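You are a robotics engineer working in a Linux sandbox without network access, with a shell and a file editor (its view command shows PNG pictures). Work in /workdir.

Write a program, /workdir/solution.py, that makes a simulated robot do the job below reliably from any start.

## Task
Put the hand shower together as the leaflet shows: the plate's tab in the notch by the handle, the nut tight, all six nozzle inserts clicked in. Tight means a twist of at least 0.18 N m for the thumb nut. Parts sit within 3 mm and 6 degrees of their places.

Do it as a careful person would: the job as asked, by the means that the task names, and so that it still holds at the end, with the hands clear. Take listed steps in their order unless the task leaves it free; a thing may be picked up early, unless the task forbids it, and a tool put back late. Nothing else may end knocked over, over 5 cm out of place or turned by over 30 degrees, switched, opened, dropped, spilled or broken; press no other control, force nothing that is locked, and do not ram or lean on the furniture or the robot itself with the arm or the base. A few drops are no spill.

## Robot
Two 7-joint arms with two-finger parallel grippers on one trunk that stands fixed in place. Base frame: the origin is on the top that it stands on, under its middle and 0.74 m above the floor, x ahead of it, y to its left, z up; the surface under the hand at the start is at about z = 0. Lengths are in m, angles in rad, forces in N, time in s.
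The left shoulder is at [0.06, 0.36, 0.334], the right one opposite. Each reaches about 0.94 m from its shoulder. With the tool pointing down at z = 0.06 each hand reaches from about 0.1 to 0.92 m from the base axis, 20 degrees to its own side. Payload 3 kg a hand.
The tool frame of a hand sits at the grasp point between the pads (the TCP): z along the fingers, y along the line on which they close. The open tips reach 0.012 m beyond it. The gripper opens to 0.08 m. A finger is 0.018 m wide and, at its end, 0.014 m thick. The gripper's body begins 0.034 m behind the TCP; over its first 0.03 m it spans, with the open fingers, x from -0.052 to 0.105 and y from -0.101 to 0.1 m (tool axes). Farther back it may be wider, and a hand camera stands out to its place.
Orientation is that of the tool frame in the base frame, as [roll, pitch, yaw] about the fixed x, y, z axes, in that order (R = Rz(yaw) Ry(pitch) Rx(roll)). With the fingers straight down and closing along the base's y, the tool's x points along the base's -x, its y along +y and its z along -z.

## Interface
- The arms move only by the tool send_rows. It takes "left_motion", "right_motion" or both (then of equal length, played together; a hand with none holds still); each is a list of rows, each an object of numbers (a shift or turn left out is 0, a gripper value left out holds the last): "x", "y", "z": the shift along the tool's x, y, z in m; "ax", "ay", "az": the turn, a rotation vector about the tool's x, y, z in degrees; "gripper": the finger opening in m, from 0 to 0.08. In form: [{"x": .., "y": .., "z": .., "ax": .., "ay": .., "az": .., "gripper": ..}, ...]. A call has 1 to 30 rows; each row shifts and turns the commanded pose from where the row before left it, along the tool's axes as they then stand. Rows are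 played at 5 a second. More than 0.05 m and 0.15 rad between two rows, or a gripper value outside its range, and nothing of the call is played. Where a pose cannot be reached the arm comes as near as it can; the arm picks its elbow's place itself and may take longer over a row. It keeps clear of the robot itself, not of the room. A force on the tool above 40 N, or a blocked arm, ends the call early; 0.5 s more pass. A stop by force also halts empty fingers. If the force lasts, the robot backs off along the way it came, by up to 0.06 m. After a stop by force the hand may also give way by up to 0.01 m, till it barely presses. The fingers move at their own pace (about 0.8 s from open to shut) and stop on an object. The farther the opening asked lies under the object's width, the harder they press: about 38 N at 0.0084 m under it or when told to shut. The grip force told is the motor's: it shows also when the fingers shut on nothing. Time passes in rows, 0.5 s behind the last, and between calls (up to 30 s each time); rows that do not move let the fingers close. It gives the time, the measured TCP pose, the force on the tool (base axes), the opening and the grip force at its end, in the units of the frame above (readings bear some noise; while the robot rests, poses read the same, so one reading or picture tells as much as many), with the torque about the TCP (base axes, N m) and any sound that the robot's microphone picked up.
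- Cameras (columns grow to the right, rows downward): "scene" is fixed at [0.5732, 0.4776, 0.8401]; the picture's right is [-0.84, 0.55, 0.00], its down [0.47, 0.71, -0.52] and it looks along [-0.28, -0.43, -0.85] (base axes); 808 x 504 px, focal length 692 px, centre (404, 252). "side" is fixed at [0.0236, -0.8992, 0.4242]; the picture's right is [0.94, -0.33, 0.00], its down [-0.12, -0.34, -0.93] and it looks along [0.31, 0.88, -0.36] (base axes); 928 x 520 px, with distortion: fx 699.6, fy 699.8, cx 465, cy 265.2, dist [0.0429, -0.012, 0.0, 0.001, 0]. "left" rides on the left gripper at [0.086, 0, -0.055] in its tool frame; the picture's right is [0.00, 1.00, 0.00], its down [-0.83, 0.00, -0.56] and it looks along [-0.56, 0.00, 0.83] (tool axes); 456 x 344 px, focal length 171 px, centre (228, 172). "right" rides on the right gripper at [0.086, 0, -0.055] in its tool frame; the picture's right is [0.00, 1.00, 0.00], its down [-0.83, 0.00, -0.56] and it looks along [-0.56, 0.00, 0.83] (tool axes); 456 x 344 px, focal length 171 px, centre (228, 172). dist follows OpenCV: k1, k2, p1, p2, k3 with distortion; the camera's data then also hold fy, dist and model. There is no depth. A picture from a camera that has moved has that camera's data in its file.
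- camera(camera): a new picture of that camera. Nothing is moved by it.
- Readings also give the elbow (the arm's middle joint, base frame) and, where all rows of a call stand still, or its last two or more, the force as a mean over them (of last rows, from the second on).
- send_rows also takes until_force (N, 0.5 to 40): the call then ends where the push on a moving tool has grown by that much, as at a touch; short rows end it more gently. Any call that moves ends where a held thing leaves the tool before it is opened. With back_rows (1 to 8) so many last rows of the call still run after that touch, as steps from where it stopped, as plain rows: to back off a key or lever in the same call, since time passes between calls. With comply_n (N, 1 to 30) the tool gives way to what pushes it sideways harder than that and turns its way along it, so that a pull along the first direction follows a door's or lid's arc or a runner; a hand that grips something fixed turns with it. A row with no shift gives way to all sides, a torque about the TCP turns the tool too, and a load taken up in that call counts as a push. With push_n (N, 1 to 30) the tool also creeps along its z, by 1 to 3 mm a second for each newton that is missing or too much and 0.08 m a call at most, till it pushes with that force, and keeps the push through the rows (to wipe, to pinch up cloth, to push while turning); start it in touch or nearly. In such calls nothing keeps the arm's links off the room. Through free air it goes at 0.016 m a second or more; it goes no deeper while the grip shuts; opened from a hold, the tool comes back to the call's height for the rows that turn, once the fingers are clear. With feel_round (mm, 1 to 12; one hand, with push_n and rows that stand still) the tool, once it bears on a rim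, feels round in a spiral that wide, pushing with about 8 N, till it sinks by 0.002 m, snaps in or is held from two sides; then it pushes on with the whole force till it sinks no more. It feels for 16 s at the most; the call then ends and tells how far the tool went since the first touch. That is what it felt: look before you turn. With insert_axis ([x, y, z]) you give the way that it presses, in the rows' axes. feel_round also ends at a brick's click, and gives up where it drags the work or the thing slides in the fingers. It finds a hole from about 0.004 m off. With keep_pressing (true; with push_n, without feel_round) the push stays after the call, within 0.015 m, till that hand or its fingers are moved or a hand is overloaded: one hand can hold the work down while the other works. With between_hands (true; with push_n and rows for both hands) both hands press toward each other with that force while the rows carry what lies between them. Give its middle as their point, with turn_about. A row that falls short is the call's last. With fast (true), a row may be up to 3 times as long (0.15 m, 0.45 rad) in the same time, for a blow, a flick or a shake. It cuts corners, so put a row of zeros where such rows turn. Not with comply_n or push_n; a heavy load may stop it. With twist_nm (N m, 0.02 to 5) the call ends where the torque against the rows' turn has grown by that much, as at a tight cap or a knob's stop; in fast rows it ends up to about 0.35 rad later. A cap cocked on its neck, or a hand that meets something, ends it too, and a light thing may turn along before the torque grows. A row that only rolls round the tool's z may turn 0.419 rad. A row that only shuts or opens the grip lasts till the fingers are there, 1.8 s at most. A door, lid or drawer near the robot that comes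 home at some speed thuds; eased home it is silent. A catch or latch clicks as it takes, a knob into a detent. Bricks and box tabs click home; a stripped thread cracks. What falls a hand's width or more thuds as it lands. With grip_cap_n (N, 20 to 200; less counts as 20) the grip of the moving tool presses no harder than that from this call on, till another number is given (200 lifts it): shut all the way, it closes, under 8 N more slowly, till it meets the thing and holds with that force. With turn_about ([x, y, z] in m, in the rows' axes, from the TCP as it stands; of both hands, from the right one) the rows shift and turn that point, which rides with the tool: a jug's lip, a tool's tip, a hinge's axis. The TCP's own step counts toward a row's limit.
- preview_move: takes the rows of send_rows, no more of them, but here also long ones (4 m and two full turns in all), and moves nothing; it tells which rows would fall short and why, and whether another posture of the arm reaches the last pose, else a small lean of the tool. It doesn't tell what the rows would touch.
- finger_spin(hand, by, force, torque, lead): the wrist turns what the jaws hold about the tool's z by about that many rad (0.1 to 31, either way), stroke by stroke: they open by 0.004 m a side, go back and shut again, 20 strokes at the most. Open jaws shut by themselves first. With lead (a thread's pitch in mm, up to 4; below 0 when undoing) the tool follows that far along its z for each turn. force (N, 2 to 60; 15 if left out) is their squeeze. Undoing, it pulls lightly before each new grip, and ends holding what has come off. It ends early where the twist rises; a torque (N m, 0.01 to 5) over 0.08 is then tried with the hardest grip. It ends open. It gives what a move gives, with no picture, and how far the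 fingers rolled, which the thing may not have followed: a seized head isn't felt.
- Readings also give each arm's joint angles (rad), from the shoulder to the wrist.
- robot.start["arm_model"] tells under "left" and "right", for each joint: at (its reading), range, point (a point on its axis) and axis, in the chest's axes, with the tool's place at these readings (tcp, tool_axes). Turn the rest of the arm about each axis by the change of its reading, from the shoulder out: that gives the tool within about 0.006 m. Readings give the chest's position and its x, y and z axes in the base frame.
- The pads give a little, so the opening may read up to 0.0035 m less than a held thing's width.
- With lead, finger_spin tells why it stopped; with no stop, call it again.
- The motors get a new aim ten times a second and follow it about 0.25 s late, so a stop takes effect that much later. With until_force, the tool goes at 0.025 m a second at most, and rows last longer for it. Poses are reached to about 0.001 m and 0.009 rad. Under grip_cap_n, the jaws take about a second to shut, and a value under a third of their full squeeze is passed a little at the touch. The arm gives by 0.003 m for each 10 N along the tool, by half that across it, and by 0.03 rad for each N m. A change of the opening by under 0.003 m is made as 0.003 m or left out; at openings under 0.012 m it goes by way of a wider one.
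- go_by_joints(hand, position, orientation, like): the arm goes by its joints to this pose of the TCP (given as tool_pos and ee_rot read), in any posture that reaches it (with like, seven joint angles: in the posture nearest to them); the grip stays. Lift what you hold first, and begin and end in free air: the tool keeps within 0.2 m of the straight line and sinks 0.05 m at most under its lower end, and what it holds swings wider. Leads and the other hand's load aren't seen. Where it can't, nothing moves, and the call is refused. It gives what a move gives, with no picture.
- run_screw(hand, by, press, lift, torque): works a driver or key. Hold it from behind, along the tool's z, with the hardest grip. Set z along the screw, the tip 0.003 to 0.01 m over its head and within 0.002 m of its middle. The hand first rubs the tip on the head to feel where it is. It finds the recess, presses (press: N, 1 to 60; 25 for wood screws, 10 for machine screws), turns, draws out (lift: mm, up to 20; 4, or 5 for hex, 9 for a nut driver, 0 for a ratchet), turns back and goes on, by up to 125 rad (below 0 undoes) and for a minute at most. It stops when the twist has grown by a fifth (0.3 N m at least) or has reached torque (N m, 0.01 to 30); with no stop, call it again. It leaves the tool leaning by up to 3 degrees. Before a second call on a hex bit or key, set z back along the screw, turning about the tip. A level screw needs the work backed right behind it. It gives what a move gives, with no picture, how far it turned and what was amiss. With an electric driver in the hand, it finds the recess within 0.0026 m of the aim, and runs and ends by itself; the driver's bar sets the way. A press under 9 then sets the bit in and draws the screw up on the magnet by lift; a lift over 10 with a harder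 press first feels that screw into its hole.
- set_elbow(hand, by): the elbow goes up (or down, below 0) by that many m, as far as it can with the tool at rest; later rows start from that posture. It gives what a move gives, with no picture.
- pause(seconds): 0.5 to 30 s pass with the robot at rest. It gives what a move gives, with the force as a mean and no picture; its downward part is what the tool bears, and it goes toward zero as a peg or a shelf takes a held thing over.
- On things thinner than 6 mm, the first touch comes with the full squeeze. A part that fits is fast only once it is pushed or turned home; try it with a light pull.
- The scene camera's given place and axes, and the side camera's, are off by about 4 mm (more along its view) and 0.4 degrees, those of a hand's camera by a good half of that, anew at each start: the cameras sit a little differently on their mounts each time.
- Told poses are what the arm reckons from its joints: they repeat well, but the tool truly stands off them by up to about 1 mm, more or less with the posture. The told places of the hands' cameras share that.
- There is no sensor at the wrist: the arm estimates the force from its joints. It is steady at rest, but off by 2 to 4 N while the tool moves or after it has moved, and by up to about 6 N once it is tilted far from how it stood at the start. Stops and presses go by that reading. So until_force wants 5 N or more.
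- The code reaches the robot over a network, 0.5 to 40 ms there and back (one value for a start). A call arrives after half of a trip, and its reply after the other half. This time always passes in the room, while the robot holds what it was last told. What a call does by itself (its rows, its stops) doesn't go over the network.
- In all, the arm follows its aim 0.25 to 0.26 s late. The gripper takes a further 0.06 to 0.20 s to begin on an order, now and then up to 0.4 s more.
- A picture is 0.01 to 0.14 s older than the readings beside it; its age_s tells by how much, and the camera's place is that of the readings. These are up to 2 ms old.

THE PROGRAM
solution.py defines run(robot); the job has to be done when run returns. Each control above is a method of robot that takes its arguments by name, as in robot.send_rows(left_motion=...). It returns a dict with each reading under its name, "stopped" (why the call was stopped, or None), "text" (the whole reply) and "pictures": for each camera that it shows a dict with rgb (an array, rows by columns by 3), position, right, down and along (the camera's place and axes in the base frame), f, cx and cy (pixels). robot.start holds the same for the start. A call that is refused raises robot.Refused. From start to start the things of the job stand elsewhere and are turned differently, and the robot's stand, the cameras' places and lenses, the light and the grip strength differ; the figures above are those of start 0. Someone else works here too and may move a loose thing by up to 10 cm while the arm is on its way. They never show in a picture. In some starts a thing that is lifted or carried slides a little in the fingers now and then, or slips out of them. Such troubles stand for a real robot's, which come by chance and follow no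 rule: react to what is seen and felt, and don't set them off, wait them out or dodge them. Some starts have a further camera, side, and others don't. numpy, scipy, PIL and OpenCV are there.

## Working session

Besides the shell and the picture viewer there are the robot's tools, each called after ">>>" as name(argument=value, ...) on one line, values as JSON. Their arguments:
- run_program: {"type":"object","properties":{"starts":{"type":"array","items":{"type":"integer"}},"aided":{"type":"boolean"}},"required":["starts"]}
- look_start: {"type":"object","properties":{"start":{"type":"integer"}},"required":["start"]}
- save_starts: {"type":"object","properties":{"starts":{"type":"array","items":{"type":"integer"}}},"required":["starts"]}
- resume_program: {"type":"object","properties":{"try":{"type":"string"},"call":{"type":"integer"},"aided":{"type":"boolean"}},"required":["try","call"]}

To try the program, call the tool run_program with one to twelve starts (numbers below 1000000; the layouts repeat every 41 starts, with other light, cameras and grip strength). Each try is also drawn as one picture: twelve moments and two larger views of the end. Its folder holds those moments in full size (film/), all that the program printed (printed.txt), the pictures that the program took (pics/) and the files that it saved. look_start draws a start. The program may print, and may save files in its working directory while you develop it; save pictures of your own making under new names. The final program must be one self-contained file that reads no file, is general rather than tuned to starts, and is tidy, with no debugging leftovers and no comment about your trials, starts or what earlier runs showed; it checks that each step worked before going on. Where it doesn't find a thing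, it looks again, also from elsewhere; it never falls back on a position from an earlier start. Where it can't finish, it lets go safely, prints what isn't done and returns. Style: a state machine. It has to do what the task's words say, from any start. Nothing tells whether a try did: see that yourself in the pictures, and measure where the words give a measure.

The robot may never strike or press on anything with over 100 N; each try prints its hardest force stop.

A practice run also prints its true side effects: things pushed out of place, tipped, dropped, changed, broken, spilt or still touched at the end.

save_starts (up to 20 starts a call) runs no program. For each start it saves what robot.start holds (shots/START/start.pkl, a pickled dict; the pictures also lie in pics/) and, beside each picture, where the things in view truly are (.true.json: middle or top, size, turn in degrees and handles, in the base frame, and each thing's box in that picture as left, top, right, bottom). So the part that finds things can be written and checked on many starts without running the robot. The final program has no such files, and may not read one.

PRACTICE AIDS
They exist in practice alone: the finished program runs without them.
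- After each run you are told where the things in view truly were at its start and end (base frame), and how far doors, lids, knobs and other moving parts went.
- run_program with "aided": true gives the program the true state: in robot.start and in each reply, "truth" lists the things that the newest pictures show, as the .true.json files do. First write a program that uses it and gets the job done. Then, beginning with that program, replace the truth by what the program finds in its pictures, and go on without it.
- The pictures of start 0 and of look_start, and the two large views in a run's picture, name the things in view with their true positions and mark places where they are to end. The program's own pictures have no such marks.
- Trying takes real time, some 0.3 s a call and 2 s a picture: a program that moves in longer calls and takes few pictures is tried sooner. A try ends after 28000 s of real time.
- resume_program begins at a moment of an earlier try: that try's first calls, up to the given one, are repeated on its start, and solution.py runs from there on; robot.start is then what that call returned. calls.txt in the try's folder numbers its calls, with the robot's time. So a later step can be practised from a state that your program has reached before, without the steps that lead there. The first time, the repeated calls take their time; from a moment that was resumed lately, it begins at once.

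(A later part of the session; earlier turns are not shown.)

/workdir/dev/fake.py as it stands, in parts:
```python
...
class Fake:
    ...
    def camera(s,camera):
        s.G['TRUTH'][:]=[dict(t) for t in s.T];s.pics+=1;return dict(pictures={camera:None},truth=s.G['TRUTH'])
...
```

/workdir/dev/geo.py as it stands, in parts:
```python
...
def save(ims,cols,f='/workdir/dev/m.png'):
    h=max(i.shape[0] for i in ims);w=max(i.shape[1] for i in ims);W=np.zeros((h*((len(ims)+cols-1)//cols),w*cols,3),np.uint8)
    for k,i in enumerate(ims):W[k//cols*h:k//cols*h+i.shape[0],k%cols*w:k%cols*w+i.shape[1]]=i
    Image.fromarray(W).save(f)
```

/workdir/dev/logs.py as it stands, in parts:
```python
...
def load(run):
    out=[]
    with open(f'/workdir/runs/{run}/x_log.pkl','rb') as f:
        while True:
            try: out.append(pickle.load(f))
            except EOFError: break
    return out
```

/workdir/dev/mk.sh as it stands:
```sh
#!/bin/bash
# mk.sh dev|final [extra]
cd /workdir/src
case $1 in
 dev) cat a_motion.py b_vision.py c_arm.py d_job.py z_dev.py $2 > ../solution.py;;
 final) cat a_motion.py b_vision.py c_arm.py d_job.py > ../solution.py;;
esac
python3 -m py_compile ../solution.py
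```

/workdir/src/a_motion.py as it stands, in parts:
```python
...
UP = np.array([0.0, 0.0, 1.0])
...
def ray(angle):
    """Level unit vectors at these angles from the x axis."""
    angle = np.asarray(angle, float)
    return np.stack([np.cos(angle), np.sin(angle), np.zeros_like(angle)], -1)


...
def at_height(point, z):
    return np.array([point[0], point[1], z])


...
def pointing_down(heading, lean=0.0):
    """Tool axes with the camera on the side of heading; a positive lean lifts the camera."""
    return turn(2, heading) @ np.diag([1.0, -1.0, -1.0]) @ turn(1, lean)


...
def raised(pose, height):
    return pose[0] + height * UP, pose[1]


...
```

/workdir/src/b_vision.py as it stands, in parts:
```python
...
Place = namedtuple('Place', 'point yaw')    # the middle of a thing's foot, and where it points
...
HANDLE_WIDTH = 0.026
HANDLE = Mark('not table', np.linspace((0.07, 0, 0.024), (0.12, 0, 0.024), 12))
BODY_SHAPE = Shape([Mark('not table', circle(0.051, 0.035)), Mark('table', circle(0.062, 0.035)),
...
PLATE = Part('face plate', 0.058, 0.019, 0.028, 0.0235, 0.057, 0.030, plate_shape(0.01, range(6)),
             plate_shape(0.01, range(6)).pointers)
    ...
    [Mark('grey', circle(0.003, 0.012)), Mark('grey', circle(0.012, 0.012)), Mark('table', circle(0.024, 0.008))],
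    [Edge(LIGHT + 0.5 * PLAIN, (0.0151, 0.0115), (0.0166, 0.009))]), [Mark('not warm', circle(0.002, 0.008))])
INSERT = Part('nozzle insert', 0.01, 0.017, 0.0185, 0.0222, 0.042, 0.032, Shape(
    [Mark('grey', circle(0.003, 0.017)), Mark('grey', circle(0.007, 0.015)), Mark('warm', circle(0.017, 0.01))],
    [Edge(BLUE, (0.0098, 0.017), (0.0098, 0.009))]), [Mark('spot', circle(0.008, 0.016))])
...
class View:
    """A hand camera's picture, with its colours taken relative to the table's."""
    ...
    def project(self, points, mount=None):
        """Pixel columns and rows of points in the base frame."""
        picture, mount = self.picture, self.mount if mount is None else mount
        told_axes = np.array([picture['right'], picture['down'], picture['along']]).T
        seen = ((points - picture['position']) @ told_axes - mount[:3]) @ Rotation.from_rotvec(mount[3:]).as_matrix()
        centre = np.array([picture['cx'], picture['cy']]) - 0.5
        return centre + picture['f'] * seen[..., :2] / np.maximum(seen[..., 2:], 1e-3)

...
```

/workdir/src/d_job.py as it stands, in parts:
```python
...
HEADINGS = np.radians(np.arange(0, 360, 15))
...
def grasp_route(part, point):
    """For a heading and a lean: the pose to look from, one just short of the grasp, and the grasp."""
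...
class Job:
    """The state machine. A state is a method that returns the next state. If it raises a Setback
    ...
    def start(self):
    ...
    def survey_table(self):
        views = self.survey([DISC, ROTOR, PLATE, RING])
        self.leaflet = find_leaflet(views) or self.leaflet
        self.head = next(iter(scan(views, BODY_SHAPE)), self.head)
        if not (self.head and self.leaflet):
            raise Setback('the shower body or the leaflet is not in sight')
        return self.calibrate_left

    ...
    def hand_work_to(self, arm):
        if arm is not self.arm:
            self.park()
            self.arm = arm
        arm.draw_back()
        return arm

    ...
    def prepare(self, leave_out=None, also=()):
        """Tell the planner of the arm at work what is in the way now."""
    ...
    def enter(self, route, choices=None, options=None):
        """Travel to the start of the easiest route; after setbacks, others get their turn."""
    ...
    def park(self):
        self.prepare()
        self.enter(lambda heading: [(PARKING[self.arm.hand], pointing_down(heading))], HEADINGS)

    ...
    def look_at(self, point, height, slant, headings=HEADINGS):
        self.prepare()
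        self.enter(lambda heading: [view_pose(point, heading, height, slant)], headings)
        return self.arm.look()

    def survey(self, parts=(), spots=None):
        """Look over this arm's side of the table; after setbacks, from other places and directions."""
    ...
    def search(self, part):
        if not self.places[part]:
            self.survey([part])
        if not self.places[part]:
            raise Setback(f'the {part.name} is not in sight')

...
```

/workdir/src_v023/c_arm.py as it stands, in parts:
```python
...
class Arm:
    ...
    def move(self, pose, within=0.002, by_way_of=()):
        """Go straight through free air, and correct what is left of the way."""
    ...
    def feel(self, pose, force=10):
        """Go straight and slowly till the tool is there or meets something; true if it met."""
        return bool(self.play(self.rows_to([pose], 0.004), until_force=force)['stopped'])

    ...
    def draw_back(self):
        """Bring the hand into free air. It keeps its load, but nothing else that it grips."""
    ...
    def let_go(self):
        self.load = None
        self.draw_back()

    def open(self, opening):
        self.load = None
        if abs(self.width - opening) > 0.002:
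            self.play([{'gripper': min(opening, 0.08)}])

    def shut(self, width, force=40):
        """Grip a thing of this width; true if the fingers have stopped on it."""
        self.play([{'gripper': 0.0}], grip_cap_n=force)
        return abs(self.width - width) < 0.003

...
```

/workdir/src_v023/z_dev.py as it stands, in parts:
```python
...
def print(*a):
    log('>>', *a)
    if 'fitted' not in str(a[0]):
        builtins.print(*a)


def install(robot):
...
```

```bash
cd /workdir && for s in 2 22 4 5; do echo "#### $s"; grep -B5 -A1 ">> pick: no\|>> lift_out: the thumb\|>> hold_h" runs/024_start$s/x_dev.txt | cut -c1-230; done; echo; grep -m12 "refused\|lift_out" runs/024_start22/x_dev.txt | cut -c1-250
```

```text
#### 2
      look 18 ['find_head', 'check'] t=104.2
>> face plate fitted
== pick spray ring t=104.2 cpu=9 turns=0.00
      look 19 ['take', 'pick'] t=107.4
      note left send_rows {'until_force': 10} 110.5 [0.3956 0.2079 0.0151] [0.7, 0.2, -0.1] w 0.0602 []
>> pick: no grip on the spray ring
== pick spray ring t=113.9 cpu=10 turns=0.00
#### 22
      look 5 ['calibrate', 'calibrate_left'] t=23.1
      look 6 ['calibrate', 'calibrate_left'] t=29.3
== pick flow disc t=29.3 cpu=7 turns=0.00
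      look 7 ['take', 'pick'] t=32.1
      note left send_rows {'until_force': 10} 35.3 [0.1609 0.0441 0.0143] [-0.3, -1.6, 0.8] w 0.073 []
>> pick: no grip on the flow disc
== pick flow disc t=39.2 cpu=7 turns=0.00
#### 4
      look 31 ['survey', 'fetch_nut'] t=164.8
      look 32 ['survey', 'fetch_nut'] t=166.5
      look 33 ['survey', 'fetch_nut'] t=170.0
== lift_out thumb nut t=170.0 cpu=14 turns=0.00
      look 34 ['take', 'lift_out'] t=179.8
>> lift_out: the thumb nut is no longer there
== lift_out thumb nut t=179.8 cpu=15 turns=0.00
#### 5
      look 32 ['survey', 'fetch_nut'] t=182.8
      look 33 ['survey', 'fetch_nut'] t=184.4
      look 34 ['survey', 'fetch_nut'] t=187.9
== lift_out thumb nut t=187.9 cpu=17 turns=0.00
      look 35 ['take', 'lift_out'] t=197.0
>> lift_out: the thumb nut is no longer there
== lift_out thumb nut t=197.0 cpu=17 turns=0.00
--
      refused go_by_joints it found no way there; nothing moved right from [ 0.97  0.09  0.38  1.93 -0.08  0.83 -1.29] to [ 0.89  0.06  0.43  1.82 -0.19  0.88 -1.13] [0.2126 0.2562 0.3767] [0.245 0.265 0.451] load None
      refused go_by_joints it found no way there; nothing moved right from [ 0.97  0.09  0.38  1.93 -0.08  0.83 -1.29] to [ 0.93  0.08  0.4   1.87 -0.13  0.86 -1.21] [0.2126 0.2562 0.3767] [0.23  0.262 0.413] load None
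      refused go_by_joints it found no way there; nothing moved right from [ 0.97  0.09  0.38  1.93 -0.08  0.83 -1.29] to [ 0.95  0.09  0.39  1.9  -0.11  0.85 -1.25] [0.2126 0.2562 0.3767] [0.222 0.259 0.395] load None
      refused go_by_joints it found no way there; nothing moved right from [ 0.97  0.09  0.37  1.92 -0.09  0.84 -1.27] to [ 0.95  0.09  0.39  1.9  -0.11  0.85 -1.25] [0.2177 0.2579 0.3856] [0.222 0.259 0.395] load None
      refused go_by_joints it found no way there; nothing moved right from [ 0.97  0.09  0.37  1.92 -0.09  0.84 -1.27] to [ 0.96  0.09  0.38  1.91 -0.1   0.85 -1.26] [0.2177 0.2579 0.3856] [0.219 0.259 0.39 ] load None
>> hold_handle: the right arm finds no way there
== hold_handle thumb nut t=250.0 cpu=25 turns=0.00

== lift_out flow disc t=52.9 cpu=9 turns=0.00
      look 13 ['take', 'lift_out'] t=60.6
      refused go_by_joints it found no way there; nothing moved left from [-0.92  0.41  0.73  2.4   2.56 -0.51  1.34] to [-1.02  0.31  0.42  2.42  1.72 -0.15  1.46] [0.3783 0.2511 0.0898] [0.395 0.018 0.106] load flow disc
      refused go_by_joints it found no way there; nothing moved left from [-0.98  0.31  0.39  2.42  1.74 -0.14  1.44] to [-1.11  0.22  0.11  2.44  0.88  0.21  1.58] [0.3947 0.0176 0.1066] [ 0.322 -0.101  0.141] load flow disc
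      refused go_by_joints it found no way there; nothing moved left from [-1.9   0.22  0.99  2.71  2.57 -0.36  0.92] to [-1.42  0.26  0.3   2.46  1.38  0.15  0.52] [0.1725 0.1463 0.0887] [ 0.238 -0.1    0.106] load rotor
      refused go_by_joints it found no way there; nothing moved left from [-1.31  0.35  0.76  2.49  2.58 -0.46  0.71] to [-1.13  0.32  0.19  2.35  1.38  0.1   0.42] [0.2944 0.1608 0.0899] [ 0.328 -0.104  0.113] load spray ring
== lift_out thumb nut t=233.0 cpu=18 turns=0.00
>> lift_out: the right arm finds no way there
== lift_out thumb nut t=242.8 cpu=19 turns=0.00
>> lift_out: the right arm finds no way there
== lift_out thumb nut t=244.2 cpu=19 turns=0.00
>> lift_out: the right arm finds no way there
```

```bash
cd /workdir && grep -h "nozzle insert \[" runs/02[23]*/x_dev.txt | awk '{for(i=1;i<=NF;i++) if($i=="tilt") print $(i+1)}' | sort -n | uniq -c | tr '\n' ';'; echo; grep -h "nozzle insert \[" runs/024*/x_dev.txt | awk '{for(i=1;i<=NF;i++) if($i=="tilt") print $(i+1)}' | sort -n | uniq -c | tr '\n' ';'; echo
cat > src/t_ins.py <<'EOF'


def run(robot):
    global JOB
    install(robot)
    JOB = job = Job(robot)
    arm = job.right
    T = robot.start['truth']
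    leaf = [t for t in T if t['name'] == 'leaflet'][0]
    yaw = np.radians(leaf['yaw'] + 90)
    job.leaflet = Place(at_height(leaf['centre'], 0) - 0.09 * ray(yaw), yaw)
    job.to_fit = [INSERT] * 6
    holes = [np.array([x, y, 0.006]) for x in (0.399, 0.451) for y in (-0.375, -0.43, -0.485)]
    job.arm = job.left
    job.park()
    job.arm = arm
    def measure(point):
        reply = robot.camera(camera='right')
        p, R = arm.pose
        near = [t for t in reply['truth'] if t['name'] == INSERT.name and np.linalg.norm(np.array(t['centre']) - p) < .03]
        return [(((np.array(t['centre']) - .0085 * UP - p) @ R - point) * 1e3).round(1).tolist() + [t['tilt']] for t in near], arm.width
    k = 0
    for rep in range(3):
        for hold in (0.0205, 0.0215, 0.0225):
            for force in (20, 40):
                k += 1
                hole = holes[k % len(holes)]
                INSERT.hold = hold
                try:
                    arm.open(0.038)
                    job.prepare()
                    route = grasp_route(INSERT, hole)
                    choice = job.enter(route, [(h, 0.0) for h in HEADINGS])
                    _, near, grasp = route(choice)
                    grasp = grasp[0] + (rep - 1) * 0.001 * grasp[1][:, 0], grasp[1]
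                    arm.move(raised(grasp, 0.03), 0.0006)
                    met = arm.feel(grasp)
                    p, R = arm.pose
                    arm.shut(0.0185, force)
                    point = (hole - p) @ R
                    arm.load = INSERT
                    m0 = measure(point)
                    arm.draw_back()
                    job.look_at(np.array([0.3, 0.11, 0]), 0.15, 0.15, np.array([0, np.pi]) + k)
                    m1 = measure(point)
                    job.enter(route, [choice])
                    arm.move(raised((p, R), 0.012), 0.0004)
                    m2 = measure(point)
                    builtins.print(hold, force, rep - 1, 'met' * met, round(p[2], 4), m0, m1, m2)
                    arm.feel(raised((p, R), -0.001), 8)
                    arm.let_go()
                except Setback as e:
                    builtins.print(hold, force, rep - 1, e)
                    holes.pop(k % len(holes))
                    arm.draw_back()
EOF
dev/mk.sh dev t_ins.py
```

```text
     18 0;     10 1;
     62 0;     19 1;      4 2;      4 4;      3 7;      2 10;
```

>>> run_program(starts=[8], aided=true)

```text
start 8: the program crashed; ended at 19 s after 15 calls; force stops 0; side effects: hs nozzle1 is still touched; picture: runs/025_start8/film.png
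truly, at the start (base frame, m): shower body middle [0.292, -0.308, 0.028], turned -81.0 degrees; flow disc middle [0.357, -0.068, 0.005], turned -93.0 degrees; rotor middle [0.319, 0.015, 0.006], turned -115.0 degrees; face plate middle [0.444, 0.063, 0.01], turned -94.0 degrees; spray ring middle [0.276, 0.083, 0.004], turned -103.0 degrees; nozzle insert middle [0.399, -0.375, 0.015], turned -90.0 degrees; nozzle insert middle [0.399, -0.43, 0.015], turned -90.0 degrees; nozzle insert middle [0.399, -0.485, 0.015], turned -90.0 degrees; nozzle insert middle [0.451, -0.375, 0.015], turned -90.0 degrees; nozzle insert middle [0.451, -0.43, 0.015], turned -90.0 degrees; nozzle insert middle [0.451, -0.485, 0.015], turned -90.0 degrees; thumb nut middle [0.317, -0.487, 0.006], turned -125.0 degrees; leaflet middle [0.606, -0.244, 0.133], turned -87.0 degrees
truly, at the end (base frame, m): shower body middle [0.292, -0.308, 0.028], turned -81.0 degrees; flow disc middle [0.357, -0.068, 0.005], turned -93.0 degrees; rotor middle [0.319, 0.015, 0.006], turned -115.0 degrees; face plate middle [0.444, 0.063, 0.01], turned -94.0 degrees; spray ring middle [0.276, 0.083, 0.004], turned -103.0 degrees; nozzle insert middle [0.399, -0.375, 0.015], turned -90.0 degrees; nozzle insert middle [0.33, 0.155, 0.135], turned -66.0 degrees; nozzle insert middle [0.399, -0.485, 0.015], turned -90.0 degrees; nozzle insert middle [0.451, -0.375, 0.015], turned -90.0 degrees; nozzle insert middle [0.451, -0.43, 0.015], turned -90.0 degrees; nozzle insert middle [0.451, -0.485, 0.015], turned -90.0 degrees; thumb nut middle [0.317, -0.487, 0.006], turned -125.0 degrees
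Traceback (most recent call last):
  File "solution.py", line 1399, in run
    job.look_at(np.array([0.3, 0.11, 0]), 0.15, 0.15, np.array([0, np.pi]) + k)
    ~~~~~~~~~~~^^^^^^^^^^^^^^^^^^^^^^^^^^^^^^^^^^^^^^^^^^^^^^^^^^^^^^^^^^^^^^^^
  File "solution.py", line 1201, in look_at
    return self.arm.look()
           ~~~~~~~~~~~~~^^
  File "solution.py", line 1301, in look
    d = ((foot - p) @ R - JOB.in_hand.point) * 1e3
                          ^^^^^^^^^^^^^^^^^
AttributeError: 'NoneType' object has no attribute 'point'
```

```bash
cd /workdir && sed -i 's/                    arm.load = INSERT/                    arm.load = INSERT; job.in_hand = Hold(point, 0, 0)/' src/t_ins.py && dev/mk.sh dev t_ins.py
```

```text
(no output)
```

>>> run_program(starts=[8], aided=true)

```text
start 8: the program ran to its end; ended at 387 s after 387 calls; force stops 0; side effects: none; picture: runs/026_start8/film.png
truly, at the start (base frame, m): shower body middle [0.292, -0.308, 0.028], turned -81.0 degrees; flow disc middle [0.357, -0.068, 0.005], turned -93.0 degrees; rotor middle [0.319, 0.015, 0.006], turned -115.0 degrees; face plate middle [0.444, 0.063, 0.01], turned -94.0 degrees; spray ring middle [0.276, 0.083, 0.004], turned -103.0 degrees; nozzle insert middle [0.399, -0.375, 0.015], turned -90.0 degrees; nozzle insert middle [0.399, -0.43, 0.015], turned -90.0 degrees; nozzle insert middle [0.399, -0.485, 0.015], turned -90.0 degrees; nozzle insert middle [0.451, -0.375, 0.015], turned -90.0 degrees; nozzle insert middle [0.451, -0.43, 0.015], turned -90.0 degrees; nozzle insert middle [0.451, -0.485, 0.015], turned -90.0 degrees; thumb nut middle [0.317, -0.487, 0.006], turned -125.0 degrees; leaflet middle [0.606, -0.244, 0.133], turned -87.0 degrees
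truly, at the end (base frame, m): shower body middle [0.292, -0.308, 0.028], turned -81.0 degrees; flow disc middle [0.357, -0.068, 0.005], turned -93.0 degrees; rotor middle [0.319, 0.015, 0.006], turned -115.0 degrees; face plate middle [0.444, 0.063, 0.01], turned -94.0 degrees; spray ring middle [0.276, 0.083, 0.004], turned -103.0 degrees; nozzle insert middle [0.399, -0.374, 0.015], turned -100.0 degrees; nozzle insert middle [0.399, -0.429, 0.015], turned -101.0 degrees; nozzle insert middle [0.399, -0.484, 0.015], turned -94.0 degrees; nozzle insert middle [0.394, 0.023, 0.009], turned 90.0 degrees; nozzle insert middle [0.45, -0.43, 0.015], turned -91.0 degrees; nozzle insert middle [0.451, -0.486, 0.015], turned -95.0 degrees; thumb nut middle [0.317, -0.487, 0.006], turned -125.0 degrees; leaflet middle [0.606, -0.244, 0.133], turned -87.0 degrees
0.0205 20 -1  0.0269 ([[0.9, 0.7, -1.5, 4]], 0.0182) ([[1.2, 0.9, -1.2, 4]], 0.0182) ([[0.2, 1.1, 1.6, 1]], 0.0177)
0.0205 40 -1  0.0266 ([[0.0, 0.9, -0.6, 2]], 0.0175) ([[0.2, 0.1, -0.5, 2]], 0.0175) ([[-0.1, 0.1, -0.9, 2]], 0.0175)
0.0215 20 -1  0.028 ([[-0.5, 1.0, -0.5, 2]], 0.018) ([[-0.2, -0.1, 0.1, 1]], 0.018) ([[0.5, 1.1, -0.2, 2]], 0.018)
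0.0215 40 -1  0.0276 ([[-0.5, 1.0, -2.1, 5]], 0.0175) ([[0.3, 0.6, -2.4, 4]], 0.0175) ([[0.0, 0.2, -2.0, 4]], 0.0175)
0.0225 20 -1  0.0275 ([[-1.4, 1.2, -0.6, 1]], 0.018) ([[-1.0, 0.5, -0.5, 1]], 0.018) ([[-1.2, 0.7, -0.8, 1]], 0.018)
0.0225 40 -1  0.0285 ([[0.0, -0.0, -0.6, 0]], 0.017) ([[0.0, -0.3, -1.1, 0]], 0.017) ([[-0.7, -0.3, -0.7, 1]], 0.017)
0.0205 20 0  0.026 ([[-0.7, -0.7, -1.5, 4]], 0.018) ([[0.8, 0.6, -1.8, 4]], 0.018) ([[-1.1, -0.5, 1.4, 3]], 0.018)
0.0205 40 0  0.0268 ([[0.4, 1.4, -0.6, 0]], 0.0175) ([[0.4, 0.8, -1.1, 0]], 0.0175) ([[-0.1, 1.3, -0.4, 1]], 0.0175)
0.0215 20 0  0.0283 ([[-0.2, -0.5, -0.6, 0]], 0.0177) ([[0.1, -0.2, -0.2, 1]], 0.0177) ([[0.3, -0.0, 0.7, 1]], 0.0177)
0.0215 40 0  0.0273 ([[0.0, 0.0, -0.6, 0]], 0.0175) ([[1.0, 0.6, -1.0, 0]], 0.0175) ([[0.2, -0.1, -1.3, 0]], 0.0175)
0.0225 20 0  0.0288 ([[0.0, 0.0, -0.6, 2]], 0.0177) ([[-0.2, 0.6, -0.7, 2]], 0.0177) ([[0.5, -0.1, 0.9, 2]], 0.0177)
0.0225 40 0  0.0282 ([[-0.7, 0.7, -0.5, 4]], 0.0173) ([[-0.6, 1.3, -0.6, 2]], 0.017) ([[-0.6, 0.9, -0.1, 2]], 0.017)
0.0205 20 1  0.0269 ([[0.0, -0.7, -0.6, 5]], 0.018) ([[0.0, -1.4, -0.6, 3]], 0.018) ([[-0.7, -0.2, -0.3, 3]], 0.018)
0.0205 40 1  0.0273 ([[1.0, 0.3, -0.5, 0]], 0.0173) ([[0.8, 1.4, -0.3, 1]], 0.0175) ([[0.7, 0.7, -0.0, 1]], 0.0175)
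0.0215 20 1 the nozzle insert left the fingers
0.0215 40 1  0.028 ([[-0.7, 0.8, -0.4, 0]], 0.0173) ([[-0.9, -0.3, 0.7, 0]], 0.017) ([[-0.4, 0.9, 0.5, 0]], 0.017)
0.0225 20 1  0.0277 ([[0.1, 0.1, -1.0, 1]], 0.018) ([[0.2, 1.0, -1.3, 1]], 0.018) ([[0.2, -0.2, 4.0, 0]], 0.0177)
0.0225 40 1  0.0288 ([[-0.2, -0.3, -0.7, 0]], 0.017) ([[0.0, -0.4, -1.4, 0]], 0.017) ([[-0.3, -0.5, -0.7, 0]], 0.017)
```

```bash
cd /workdir && sed -i 's/0.0185, 0.0222, 0.042/0.0185, 0.021, 0.042/' src/b_vision.py && cat > src/t_drop.py <<'EOF'


def run(robot):
    global JOB
    install(robot)
    JOB = job = Job(robot)
    arm = job.right
    job.start()
    job.survey_table()
    job.hand_work_to(arm)
    job.search(PLATE) if False else None
    job.to_fit = [INSERT] * 6
    T = robot.camera(camera='side')['truth'] if 'side' in robot.start['pictures'] else robot.start['truth']
    ins = [t for t in T if t['name'] == INSERT.name]
    x, y = min(t['centre'][0] for t in ins), max(t['centre'][1] for t in ins)
    holes = [np.array([x + 0.052 * i, y - 0.055 * j, 0.006]) for i in (0, 1) for j in (0, 1, 2)]
    rng = np.random.default_rng(int(abs(x * y) * 1e5) + int(robot.start['right_tool_pos'][0] * 1e4))
    spots = [None, (0.3, -0.62, 0.06, 0.9), (0.42, -0.2, 0.10, 0.0), None, (0.25, -0.52, 0.045, 0.8), (0.36, -0.24, 0.05, 0.6)]
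    for hole, spot in zip(holes, spots):
        try:
            arm.open(0.038)
            job.prepare()
            route = grasp_route(INSERT, hole)
            choice = job.enter(route, [(h, 0.0) for h in HEADINGS])
            _, near, grasp = route(choice)
            arm.move(near, 0.0006)
            arm.feel(grasp)
            arm.shut(0.0185)
            arm.draw_back()
            arm.load = None
            arm.move(raised(grasp, 0.063))
            if spot:
                pose = lambda h: [(np.array([spot[0], spot[1], 0.11]), pointing_down(h, spot[3]))]
                h = job.enter(pose, HEADINGS)
                arm.move((np.array(spot[:3]), pointing_down(h, spot[3])))
            arm.open(0.04)
            arm.draw_back()
        except Setback as e:
            builtins.print(e)
            arm.draw_back()
    job.survey()
    found = {}
    with open('x_log.pkl', 'rb') as f:
        while True:
            try:
                e = pickle.load(f)
            except EOFError:
                break
            if e['hand'] == 'right':
                for t in e['truth']:
                    if t['name'] == INSERT.name:
                        found[tuple(np.round(t['centre'], 2))] = t
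    for t in found.values():
        builtins.print(t['centre'], t['yaw'], t['tilt'])
        for h in (0, 1.6):
            try:
                job.look_at(np.array(t['centre']), 0.085, 0.6, h + np.array([0, np.pi, 0.4, np.pi + 0.4]))
            except Setback as e:
                builtins.print(e)
EOF
sed -i 's/^            arm.draw_back()\n            arm.load = None//' src/t_drop.py && python - <<'EOF'
s=open('/workdir/src/t_drop.py').read()
s=s.replace("""            arm.draw_back()
            arm.load = None
            arm.move(raised""","""            arm.move(raised""")
open('/workdir/src/t_drop.py','w').write(s)
EOF
dev/mk.sh dev t_drop.py; cat dev/logs.py dev/geo.py | head -60; sed -n 1,40p dev/vis.py
```

```text
import pickle
def load(run):
    out=[]
    with open(f'/workdir/runs/{run}/x_log.pkl','rb') as f:
        while True:
            try: out.append(pickle.load(f))
            except EOFError: break
    return out
import numpy as np,pickle,cv2
from scipy.spatial.transform import Rotation as Rot
from scipy.ndimage import map_coordinates,gaussian_filter
from scipy.optimize import least_squares
from PIL import Image
np.set_printoptions(precision=3,suppress=True,linewidth=200)
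def load(run): return {s['name']:s for s in pickle.load(open(f'/workdir/runs/{run}/x_shots.pkl','rb'))}
def cam(s,cal=np.zeros(6)):
    p=s['pic'];R=np.array([p['right'],p['down'],p['along']]).T
    R=Rot.from_matrix(R).as_matrix()
    return p['position']+R@cal[:3]*1e-3,R@Rot.from_rotvec(np.radians(cal[3:6])).as_matrix(),p['f']*(1+(cal[6] if len(cal)>6 else 0)),np.array([p['cx'],p['cy']])-0.5
def proj(c,X):
    Y=(X-c[0])@c[1];return Y[...,:2]/Y[...,2:]*c[2]+c[3]
def back(c,uv,z):
    d=c[1]@np.append((np.array(uv)-c[3])/c[2],1);return c[0]+d*(z-c[0][2])/d[2]
def circ(x,y,z,r,a): return np.stack([x+r*np.cos(a),y+r*np.sin(a),z+0*a],-1)
def ortho(s,cal,xy,z,half,res):
    g=np.arange(-half,half,res);X,Y=np.meshgrid(xy[0]+g,xy[1]-g)
    uv=proj(cam(s,cal),np.stack([X,Y,z+0*X],-1)).astype(np.float32)
    return cv2.remap(s['pic']['rgb'],uv[...,0],uv[...,1],cv2.INTER_CUBIC)
def edges(s,c,X,N,sign,w=2.5,ch=None):
    img=s['pic']['rgb'].astype(float)@(np.ones(3)/3 if ch is None else np.array(ch,float))
    u=proj(c,X);T=np.cross([0,0,1],N);t=proj(c,X+1e-4*T)-u;n=np.stack([t[:,1],-t[:,0]],1);n/=np.linalg.norm(n,axis=1)[:,None]
    n*=np.sign(np.sum(n*(proj(c,X+1e-4*N)-u),1))[:,None]
    k=np.arange(-w,w+.01,.1);P=u[:,None]+k[None,:,None]*n[:,None]
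    f=lambda P:map_coordinates(img,[P[...,1],P[...,0]],order=3,mode='nearest')
    g=(f(P+.5*n[:,None])-f(P-.5*n[:,None]))*sign
    i=g.argmax(1);return u+k[i][:,None]*n,n,g.max(1)
def zoom(s,cal,centre,circles,half=60,sc=7):
    c=cam(s,cal);u=proj(c,np.array(centre)).round().astype(int)
    M=np.array([[sc,0,-(u[0]-half)*sc],[0,sc,-(u[1]-half)*sc]],float)
    im=cv2.warpAffine(s['pic']['rgb'],M,(2*half*sc,2*half*sc),flags=cv2.INTER_CUBIC)
    im=(255*(im/255.)**0.75).astype(np.uint8)
    for C in circles:
        for p in proj(c,circ(*C,np.linspace(0,2*np.pi,37))):
            cv2.circle(im,tuple(((p-(u-half))*sc).round().astype(int).tolist()),1,(255,0,0),-1)
    return im
def save(ims,cols,f='/workdir/dev/m.png'):
    h=max(i.shape[0] for i in ims);w=max(i.shape[1] for i in ims);W=np.zeros((h*((len(ims)+cols-1)//cols),w*cols,3),np.uint8)
    for k,i in enumerate(ims):W[k//cols*h:k//cols*h+i.shape[0],k%cols*w:k%cols*w+i.shape[1]]=i
    Image.fromarray(W).save(f)
import sys,time; sys.path.insert(0,'/workdir/dev')
import logs
exec(compile(''.join(open(f'/workdir/src/{f}.py').read() for f in ('a_motion','b_vision')),'sol','exec'))
from geo import save
np.set_printoptions(precision=2,suppress=True,linewidth=200)
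HEAD_SHAPE=plate_shape(.04,range(6),HANDLE)
PARTS={p.name:p for p in(DISC,ROTOR,PLATE,RING,NUT,INSERT)}
def true_places(T,name):
    out=[]
    for t in T or []:
        if t['name']==name:
            yaw=np.radians(t['yaw']);back={'shower body':.073,'face plate':.0035}.get(name,0)
            p=at_height(np.array(t['centre'])-back*ray(yaw),t['foot_top_z'][0])
            if name=='leaflet': yaw+=np.pi/2;p=p-.0965*ray(yaw)
            out.append(Place(p,yaw))
    return out
def mounts(L,verbose=False):
    M={}
    for h,name,shape in(('left','face plate',PLATE.shape),('right','shower body',HEAD_SHAPE)):
        E=[e for e in L if e['hand']==h and e['stack'][0]=='calibrate'][-4:]
        M[h]=np.zeros(6)
        if len(E)<4: continue
        t=[p for e in E for p in true_places(e['truth'],name)][-1];pl=Place(at_height(t.point,0),t.yaw);V=[]
        for e in E:
            v=View(e['pic'],M[h]);p=sight(v,shape,pl,.03)
            if not p: print('no plate',h,e['n']);continue
            V.append(v);M[h],pl=fit_mount(V,shape,[pl]*(len(V)-1)+[p])
        if verbose: print(h,M[h][:3]*1e3,np.degrees(M[h][3:]),'err',(pl.point-t.point)*1e3,round(np.degrees(wrap(pl.yaw-t.yaw)),1),np.array([np.median(abs(v.misses(v.outline(shape.edges,pl,2),pl))) for v in V]),np.array([(v.refine(shape.edges,pl).point-pl.point)[:2]*1e3 for v in V]).ravel())
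    return M
def down_axes(e):
    d=np.array(e['pic']['along'])*[1,1,0];d/=np.linalg.norm(d);return np.array([d,np.cross(UP,d)])
RUNS=['022_start0','022_start7','022_start13','022_start22','019_start1']
```

>>> run_program(starts=[9,10,6], aided=true)

```text
start 9: the program ran to its end; ended at 142 s after 112 calls; force stops 0; side effects: none; picture: runs/027_start9/film.png
truly, at the start (base frame, m): shower body middle [0.232, -0.282, 0.028], turned -100.0 degrees; flow disc middle [0.113, -0.043, 0.005], turned -76.0 degrees; rotor middle [0.137, 0.069, 0.006], turned -73.0 degrees; face plate middle [0.378, 0.062, 0.01], turned -95.0 degrees; spray ring middle [0.204, 0.155, 0.004], turned -54.0 degrees; nozzle insert middle [0.349, -0.375, 0.015], turned -90.0 degrees; nozzle insert middle [0.349, -0.43, 0.015], turned -90.0 degrees; nozzle insert middle [0.349, -0.485, 0.015], turned -90.0 degrees; nozzle insert middle [0.401, -0.375, 0.015], turned -90.0 degrees; nozzle insert middle [0.401, -0.43, 0.015], turned -90.0 degrees; nozzle insert middle [0.401, -0.485, 0.015], turned -90.0 degrees; thumb nut middle [0.134, -0.508, 0.006], turned -111.0 degrees; leaflet middle [0.593, -0.165, 0.133], turned -89.0 degrees
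truly, at the end (base frame, m): shower body middle [0.232, -0.282, 0.028], turned -100.0 degrees; flow disc middle [0.113, -0.043, 0.005], turned -76.0 degrees; rotor middle [0.137, 0.069, 0.006], turned -73.0 degrees; face plate middle [0.378, 0.062, 0.01], turned -95.0 degrees; spray ring middle [0.204, 0.155, 0.004], turned -54.0 degrees; nozzle insert middle [0.349, -0.374, 0.015], turned -78.0 degrees; nozzle insert middle [0.338, -0.588, 0.009], turned 164.0 degrees; nozzle insert middle [0.421, -0.2, 0.009], turned -39.0 degrees; nozzle insert middle [0.401, -0.375, 0.015], turned -88.0 degrees; nozzle insert middle [0.27, -0.525, 0.009], turned -62.0 degrees; nozzle insert middle [0.381, -0.247, 0.009], turned -153.0 degrees; thumb nut middle [0.134, -0.508, 0.006], turned -111.0 degrees; leaflet middle [0.593, -0.165, 0.133], turned -89.0 degrees
[0.349, -0.374, 0.015] -78.0 0
[0.338, -0.588, 0.009] 164.0 0
[0.421, -0.2, 0.009] -39.0 0
[0.401, -0.375, 0.015] -88.0 0
[0.27, -0.525, 0.009] -62.0 180
[0.381, -0.247, 0.009] -153.0 180

start 10: the program ran to its end; ended at 142 s after 116 calls; force stops 0; side effects: none; picture: runs/027_start10/film.png
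truly, at the start (base frame, m): shower body middle [0.218, -0.293, 0.028], turned -111.0 degrees; flow disc middle [0.225, -0.049, 0.005], turned -94.0 degrees; rotor middle [0.105, -0.048, 0.006], turned -62.0 degrees; face plate middle [0.375, -0.005, 0.01], turned -85.0 degrees; spray ring middle [0.214, 0.045, 0.004], turned -112.0 degrees; nozzle insert middle [0.349, -0.425, 0.015], turned -90.0 degrees; nozzle insert middle [0.349, -0.48, 0.015], turned -90.0 degrees; nozzle insert middle [0.349, -0.535, 0.015], turned -90.0 degrees; nozzle insert middle [0.401, -0.425, 0.015], turned -90.0 degrees; nozzle insert middle [0.401, -0.48, 0.015], turned -90.0 degrees; nozzle insert middle [0.401, -0.535, 0.015], turned -90.0 degrees; thumb nut middle [0.218, -0.479, 0.006], turned -77.0 degrees; leaflet middle [0.584, -0.26, 0.133], turned -95.0 degrees
truly, at the end (base frame, m): shower body middle [0.218, -0.293, 0.028], turned -111.0 degrees; flow disc middle [0.225, -0.049, 0.005], turned -94.0 degrees; rotor middle [0.105, -0.048, 0.006], turned -62.0 degrees; face plate middle [0.375, -0.005, 0.01], turned -85.0 degrees; spray ring middle [0.214, 0.045, 0.004], turned -112.0 degrees; nozzle insert middle [0.431, -0.423, 0.009], turned -74.0 degrees; nozzle insert middle [0.34, -0.574, 0.009], turned -138.0 degrees; nozzle insert middle [0.42, -0.199, 0.009], turned -9.0 degrees; nozzle insert middle [0.4, -0.424, 0.015], turned -98.0 degrees; nozzle insert middle [0.266, -0.53, 0.009], turned -75.0 degrees; nozzle insert middle [0.382, -0.235, 0.009], turned -63.0 degrees; thumb nut middle [0.218, -0.479, 0.006], turned -77.0 degrees; leaflet middle [0.584, -0.26, 0.133], turned -95.0 degrees
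[0.431, -0.423, 0.009] -74.0 180
[0.34, -0.574, 0.009] -138.0 60
[0.42, -0.199, 0.009] -9.0 0
[0.4, -0.424, 0.015] -98.0 0
[0.266, -0.53, 0.009] -75.0 180
[0.382, -0.235, 0.009] -63.0 180

start 6: the program ran to its end; ended at 144 s after 119 calls; force stops 0; side effects: none; picture: runs/027_start6/film.png
truly, at the start (base frame, m): shower body middle [0.2, -0.258, 0.028], turned -90.0 degrees; flow disc middle [0.225, -0.067, 0.005], turned -124.0 degrees; rotor middle [0.144, -0.048, 0.006], turned -70.0 degrees; face plate middle [0.359, 0.042, 0.01], turned -80.0 degrees; spray ring middle [0.218, 0.141, 0.004], turned -103.0 degrees; nozzle insert middle [0.349, -0.375, 0.015], turned -90.0 degrees; nozzle insert middle [0.349, -0.43, 0.015], turned -90.0 degrees; nozzle insert middle [0.349, -0.485, 0.015], turned -90.0 degrees; nozzle insert middle [0.401, -0.375, 0.015], turned -90.0 degrees; nozzle insert middle [0.401, -0.43, 0.015], turned -90.0 degrees; nozzle insert middle [0.401, -0.485, 0.015], turned -90.0 degrees; thumb nut middle [0.212, -0.428, 0.006], turned -65.0 degrees; leaflet middle [0.561, -0.048, 0.133], turned -95.0 degrees
truly, at the end (base frame, m): shower body middle [0.2, -0.258, 0.028], turned -90.0 degrees; flow disc middle [0.225, -0.067, 0.005], turned -124.0 degrees; rotor middle [0.144, -0.048, 0.006], turned -70.0 degrees; face plate middle [0.359, 0.042, 0.01], turned -80.0 degrees; spray ring middle [0.218, 0.141, 0.004], turned -103.0 degrees; nozzle insert middle [0.383, -0.406, 0.023], turned 162.0 degrees; nozzle insert middle [0.324, -0.598, 0.01], turned 135.0 degrees; nozzle insert middle [0.42, -0.2, 0.009], turned -91.0 degrees; nozzle insert middle [0.401, -0.375, 0.015], turned -97.0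 degrees; nozzle insert middle [0.401, -0.43, 0.015], turned -90.0 degrees; nozzle insert middle [0.381, -0.247, 0.009], turned -139.0 degrees; thumb nut middle [0.212, -0.428, 0.006], turned -65.0 degrees; leaflet middle [0.561, -0.048, 0.133], turned -95.0 degrees
[0.383, -0.406, 0.023] 162.0 180
[0.324, -0.598, 0.01] 135.0 90
[0.42, -0.2, 0.009] -91.0 0
[0.401, -0.375, 0.015] -97.0 0
[0.401, -0.43, 0.015] -90.0 0
[0.381, -0.247, 0.009] -139.0 180
```

```bash
cd /workdir && cat > dev/f1.py <<'EOF'
from vis import *
ims=[]
for run in ('027_start9','027_start10','027_start6'):
    L=logs.load(run)
    for e in L:
        if e['stack'][0]!='run': continue
        v=View(e['pic'],np.zeros(6))
        c=[(np.linalg.norm(v.project(np.array(t['centre']))-(228,150)),t) for t in e['truth'] if t['name']=='nozzle insert']
        t=min(c,key=lambda x:x[0])[1]
        if abs(t['centre'][2]-.015)<.002: continue
        u=v.project(np.array(t['centre'])).round().astype(int)
        a=e['pic']['rgb'][u[1]-28:u[1]+28,u[0]-28:u[0]+28]
        b=(v.looks['grey'][u[1]-28:u[1]+28,u[0]-28:u[0]+28,None]*np.ones(3)*255).astype(np.uint8)
        b[...,0]=255*(v.looks['not table']*v.looks['not warm'])[u[1]-28:u[1]+28,u[0]-28:u[0]+28]
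        im=cv2.resize(np.vstack([a,b]),None,fx=3,fy=3,interpolation=cv2.INTER_CUBIC)
        cv2.putText(im,f"{t['tilt']} {t['yaw']}",(2,12),0,.45,(255,255,0))
        ims.append(im)
print(len(ims),u)
save(ims,8)
EOF
cd dev && python f1.py
```

```text
26 [228 161]
```

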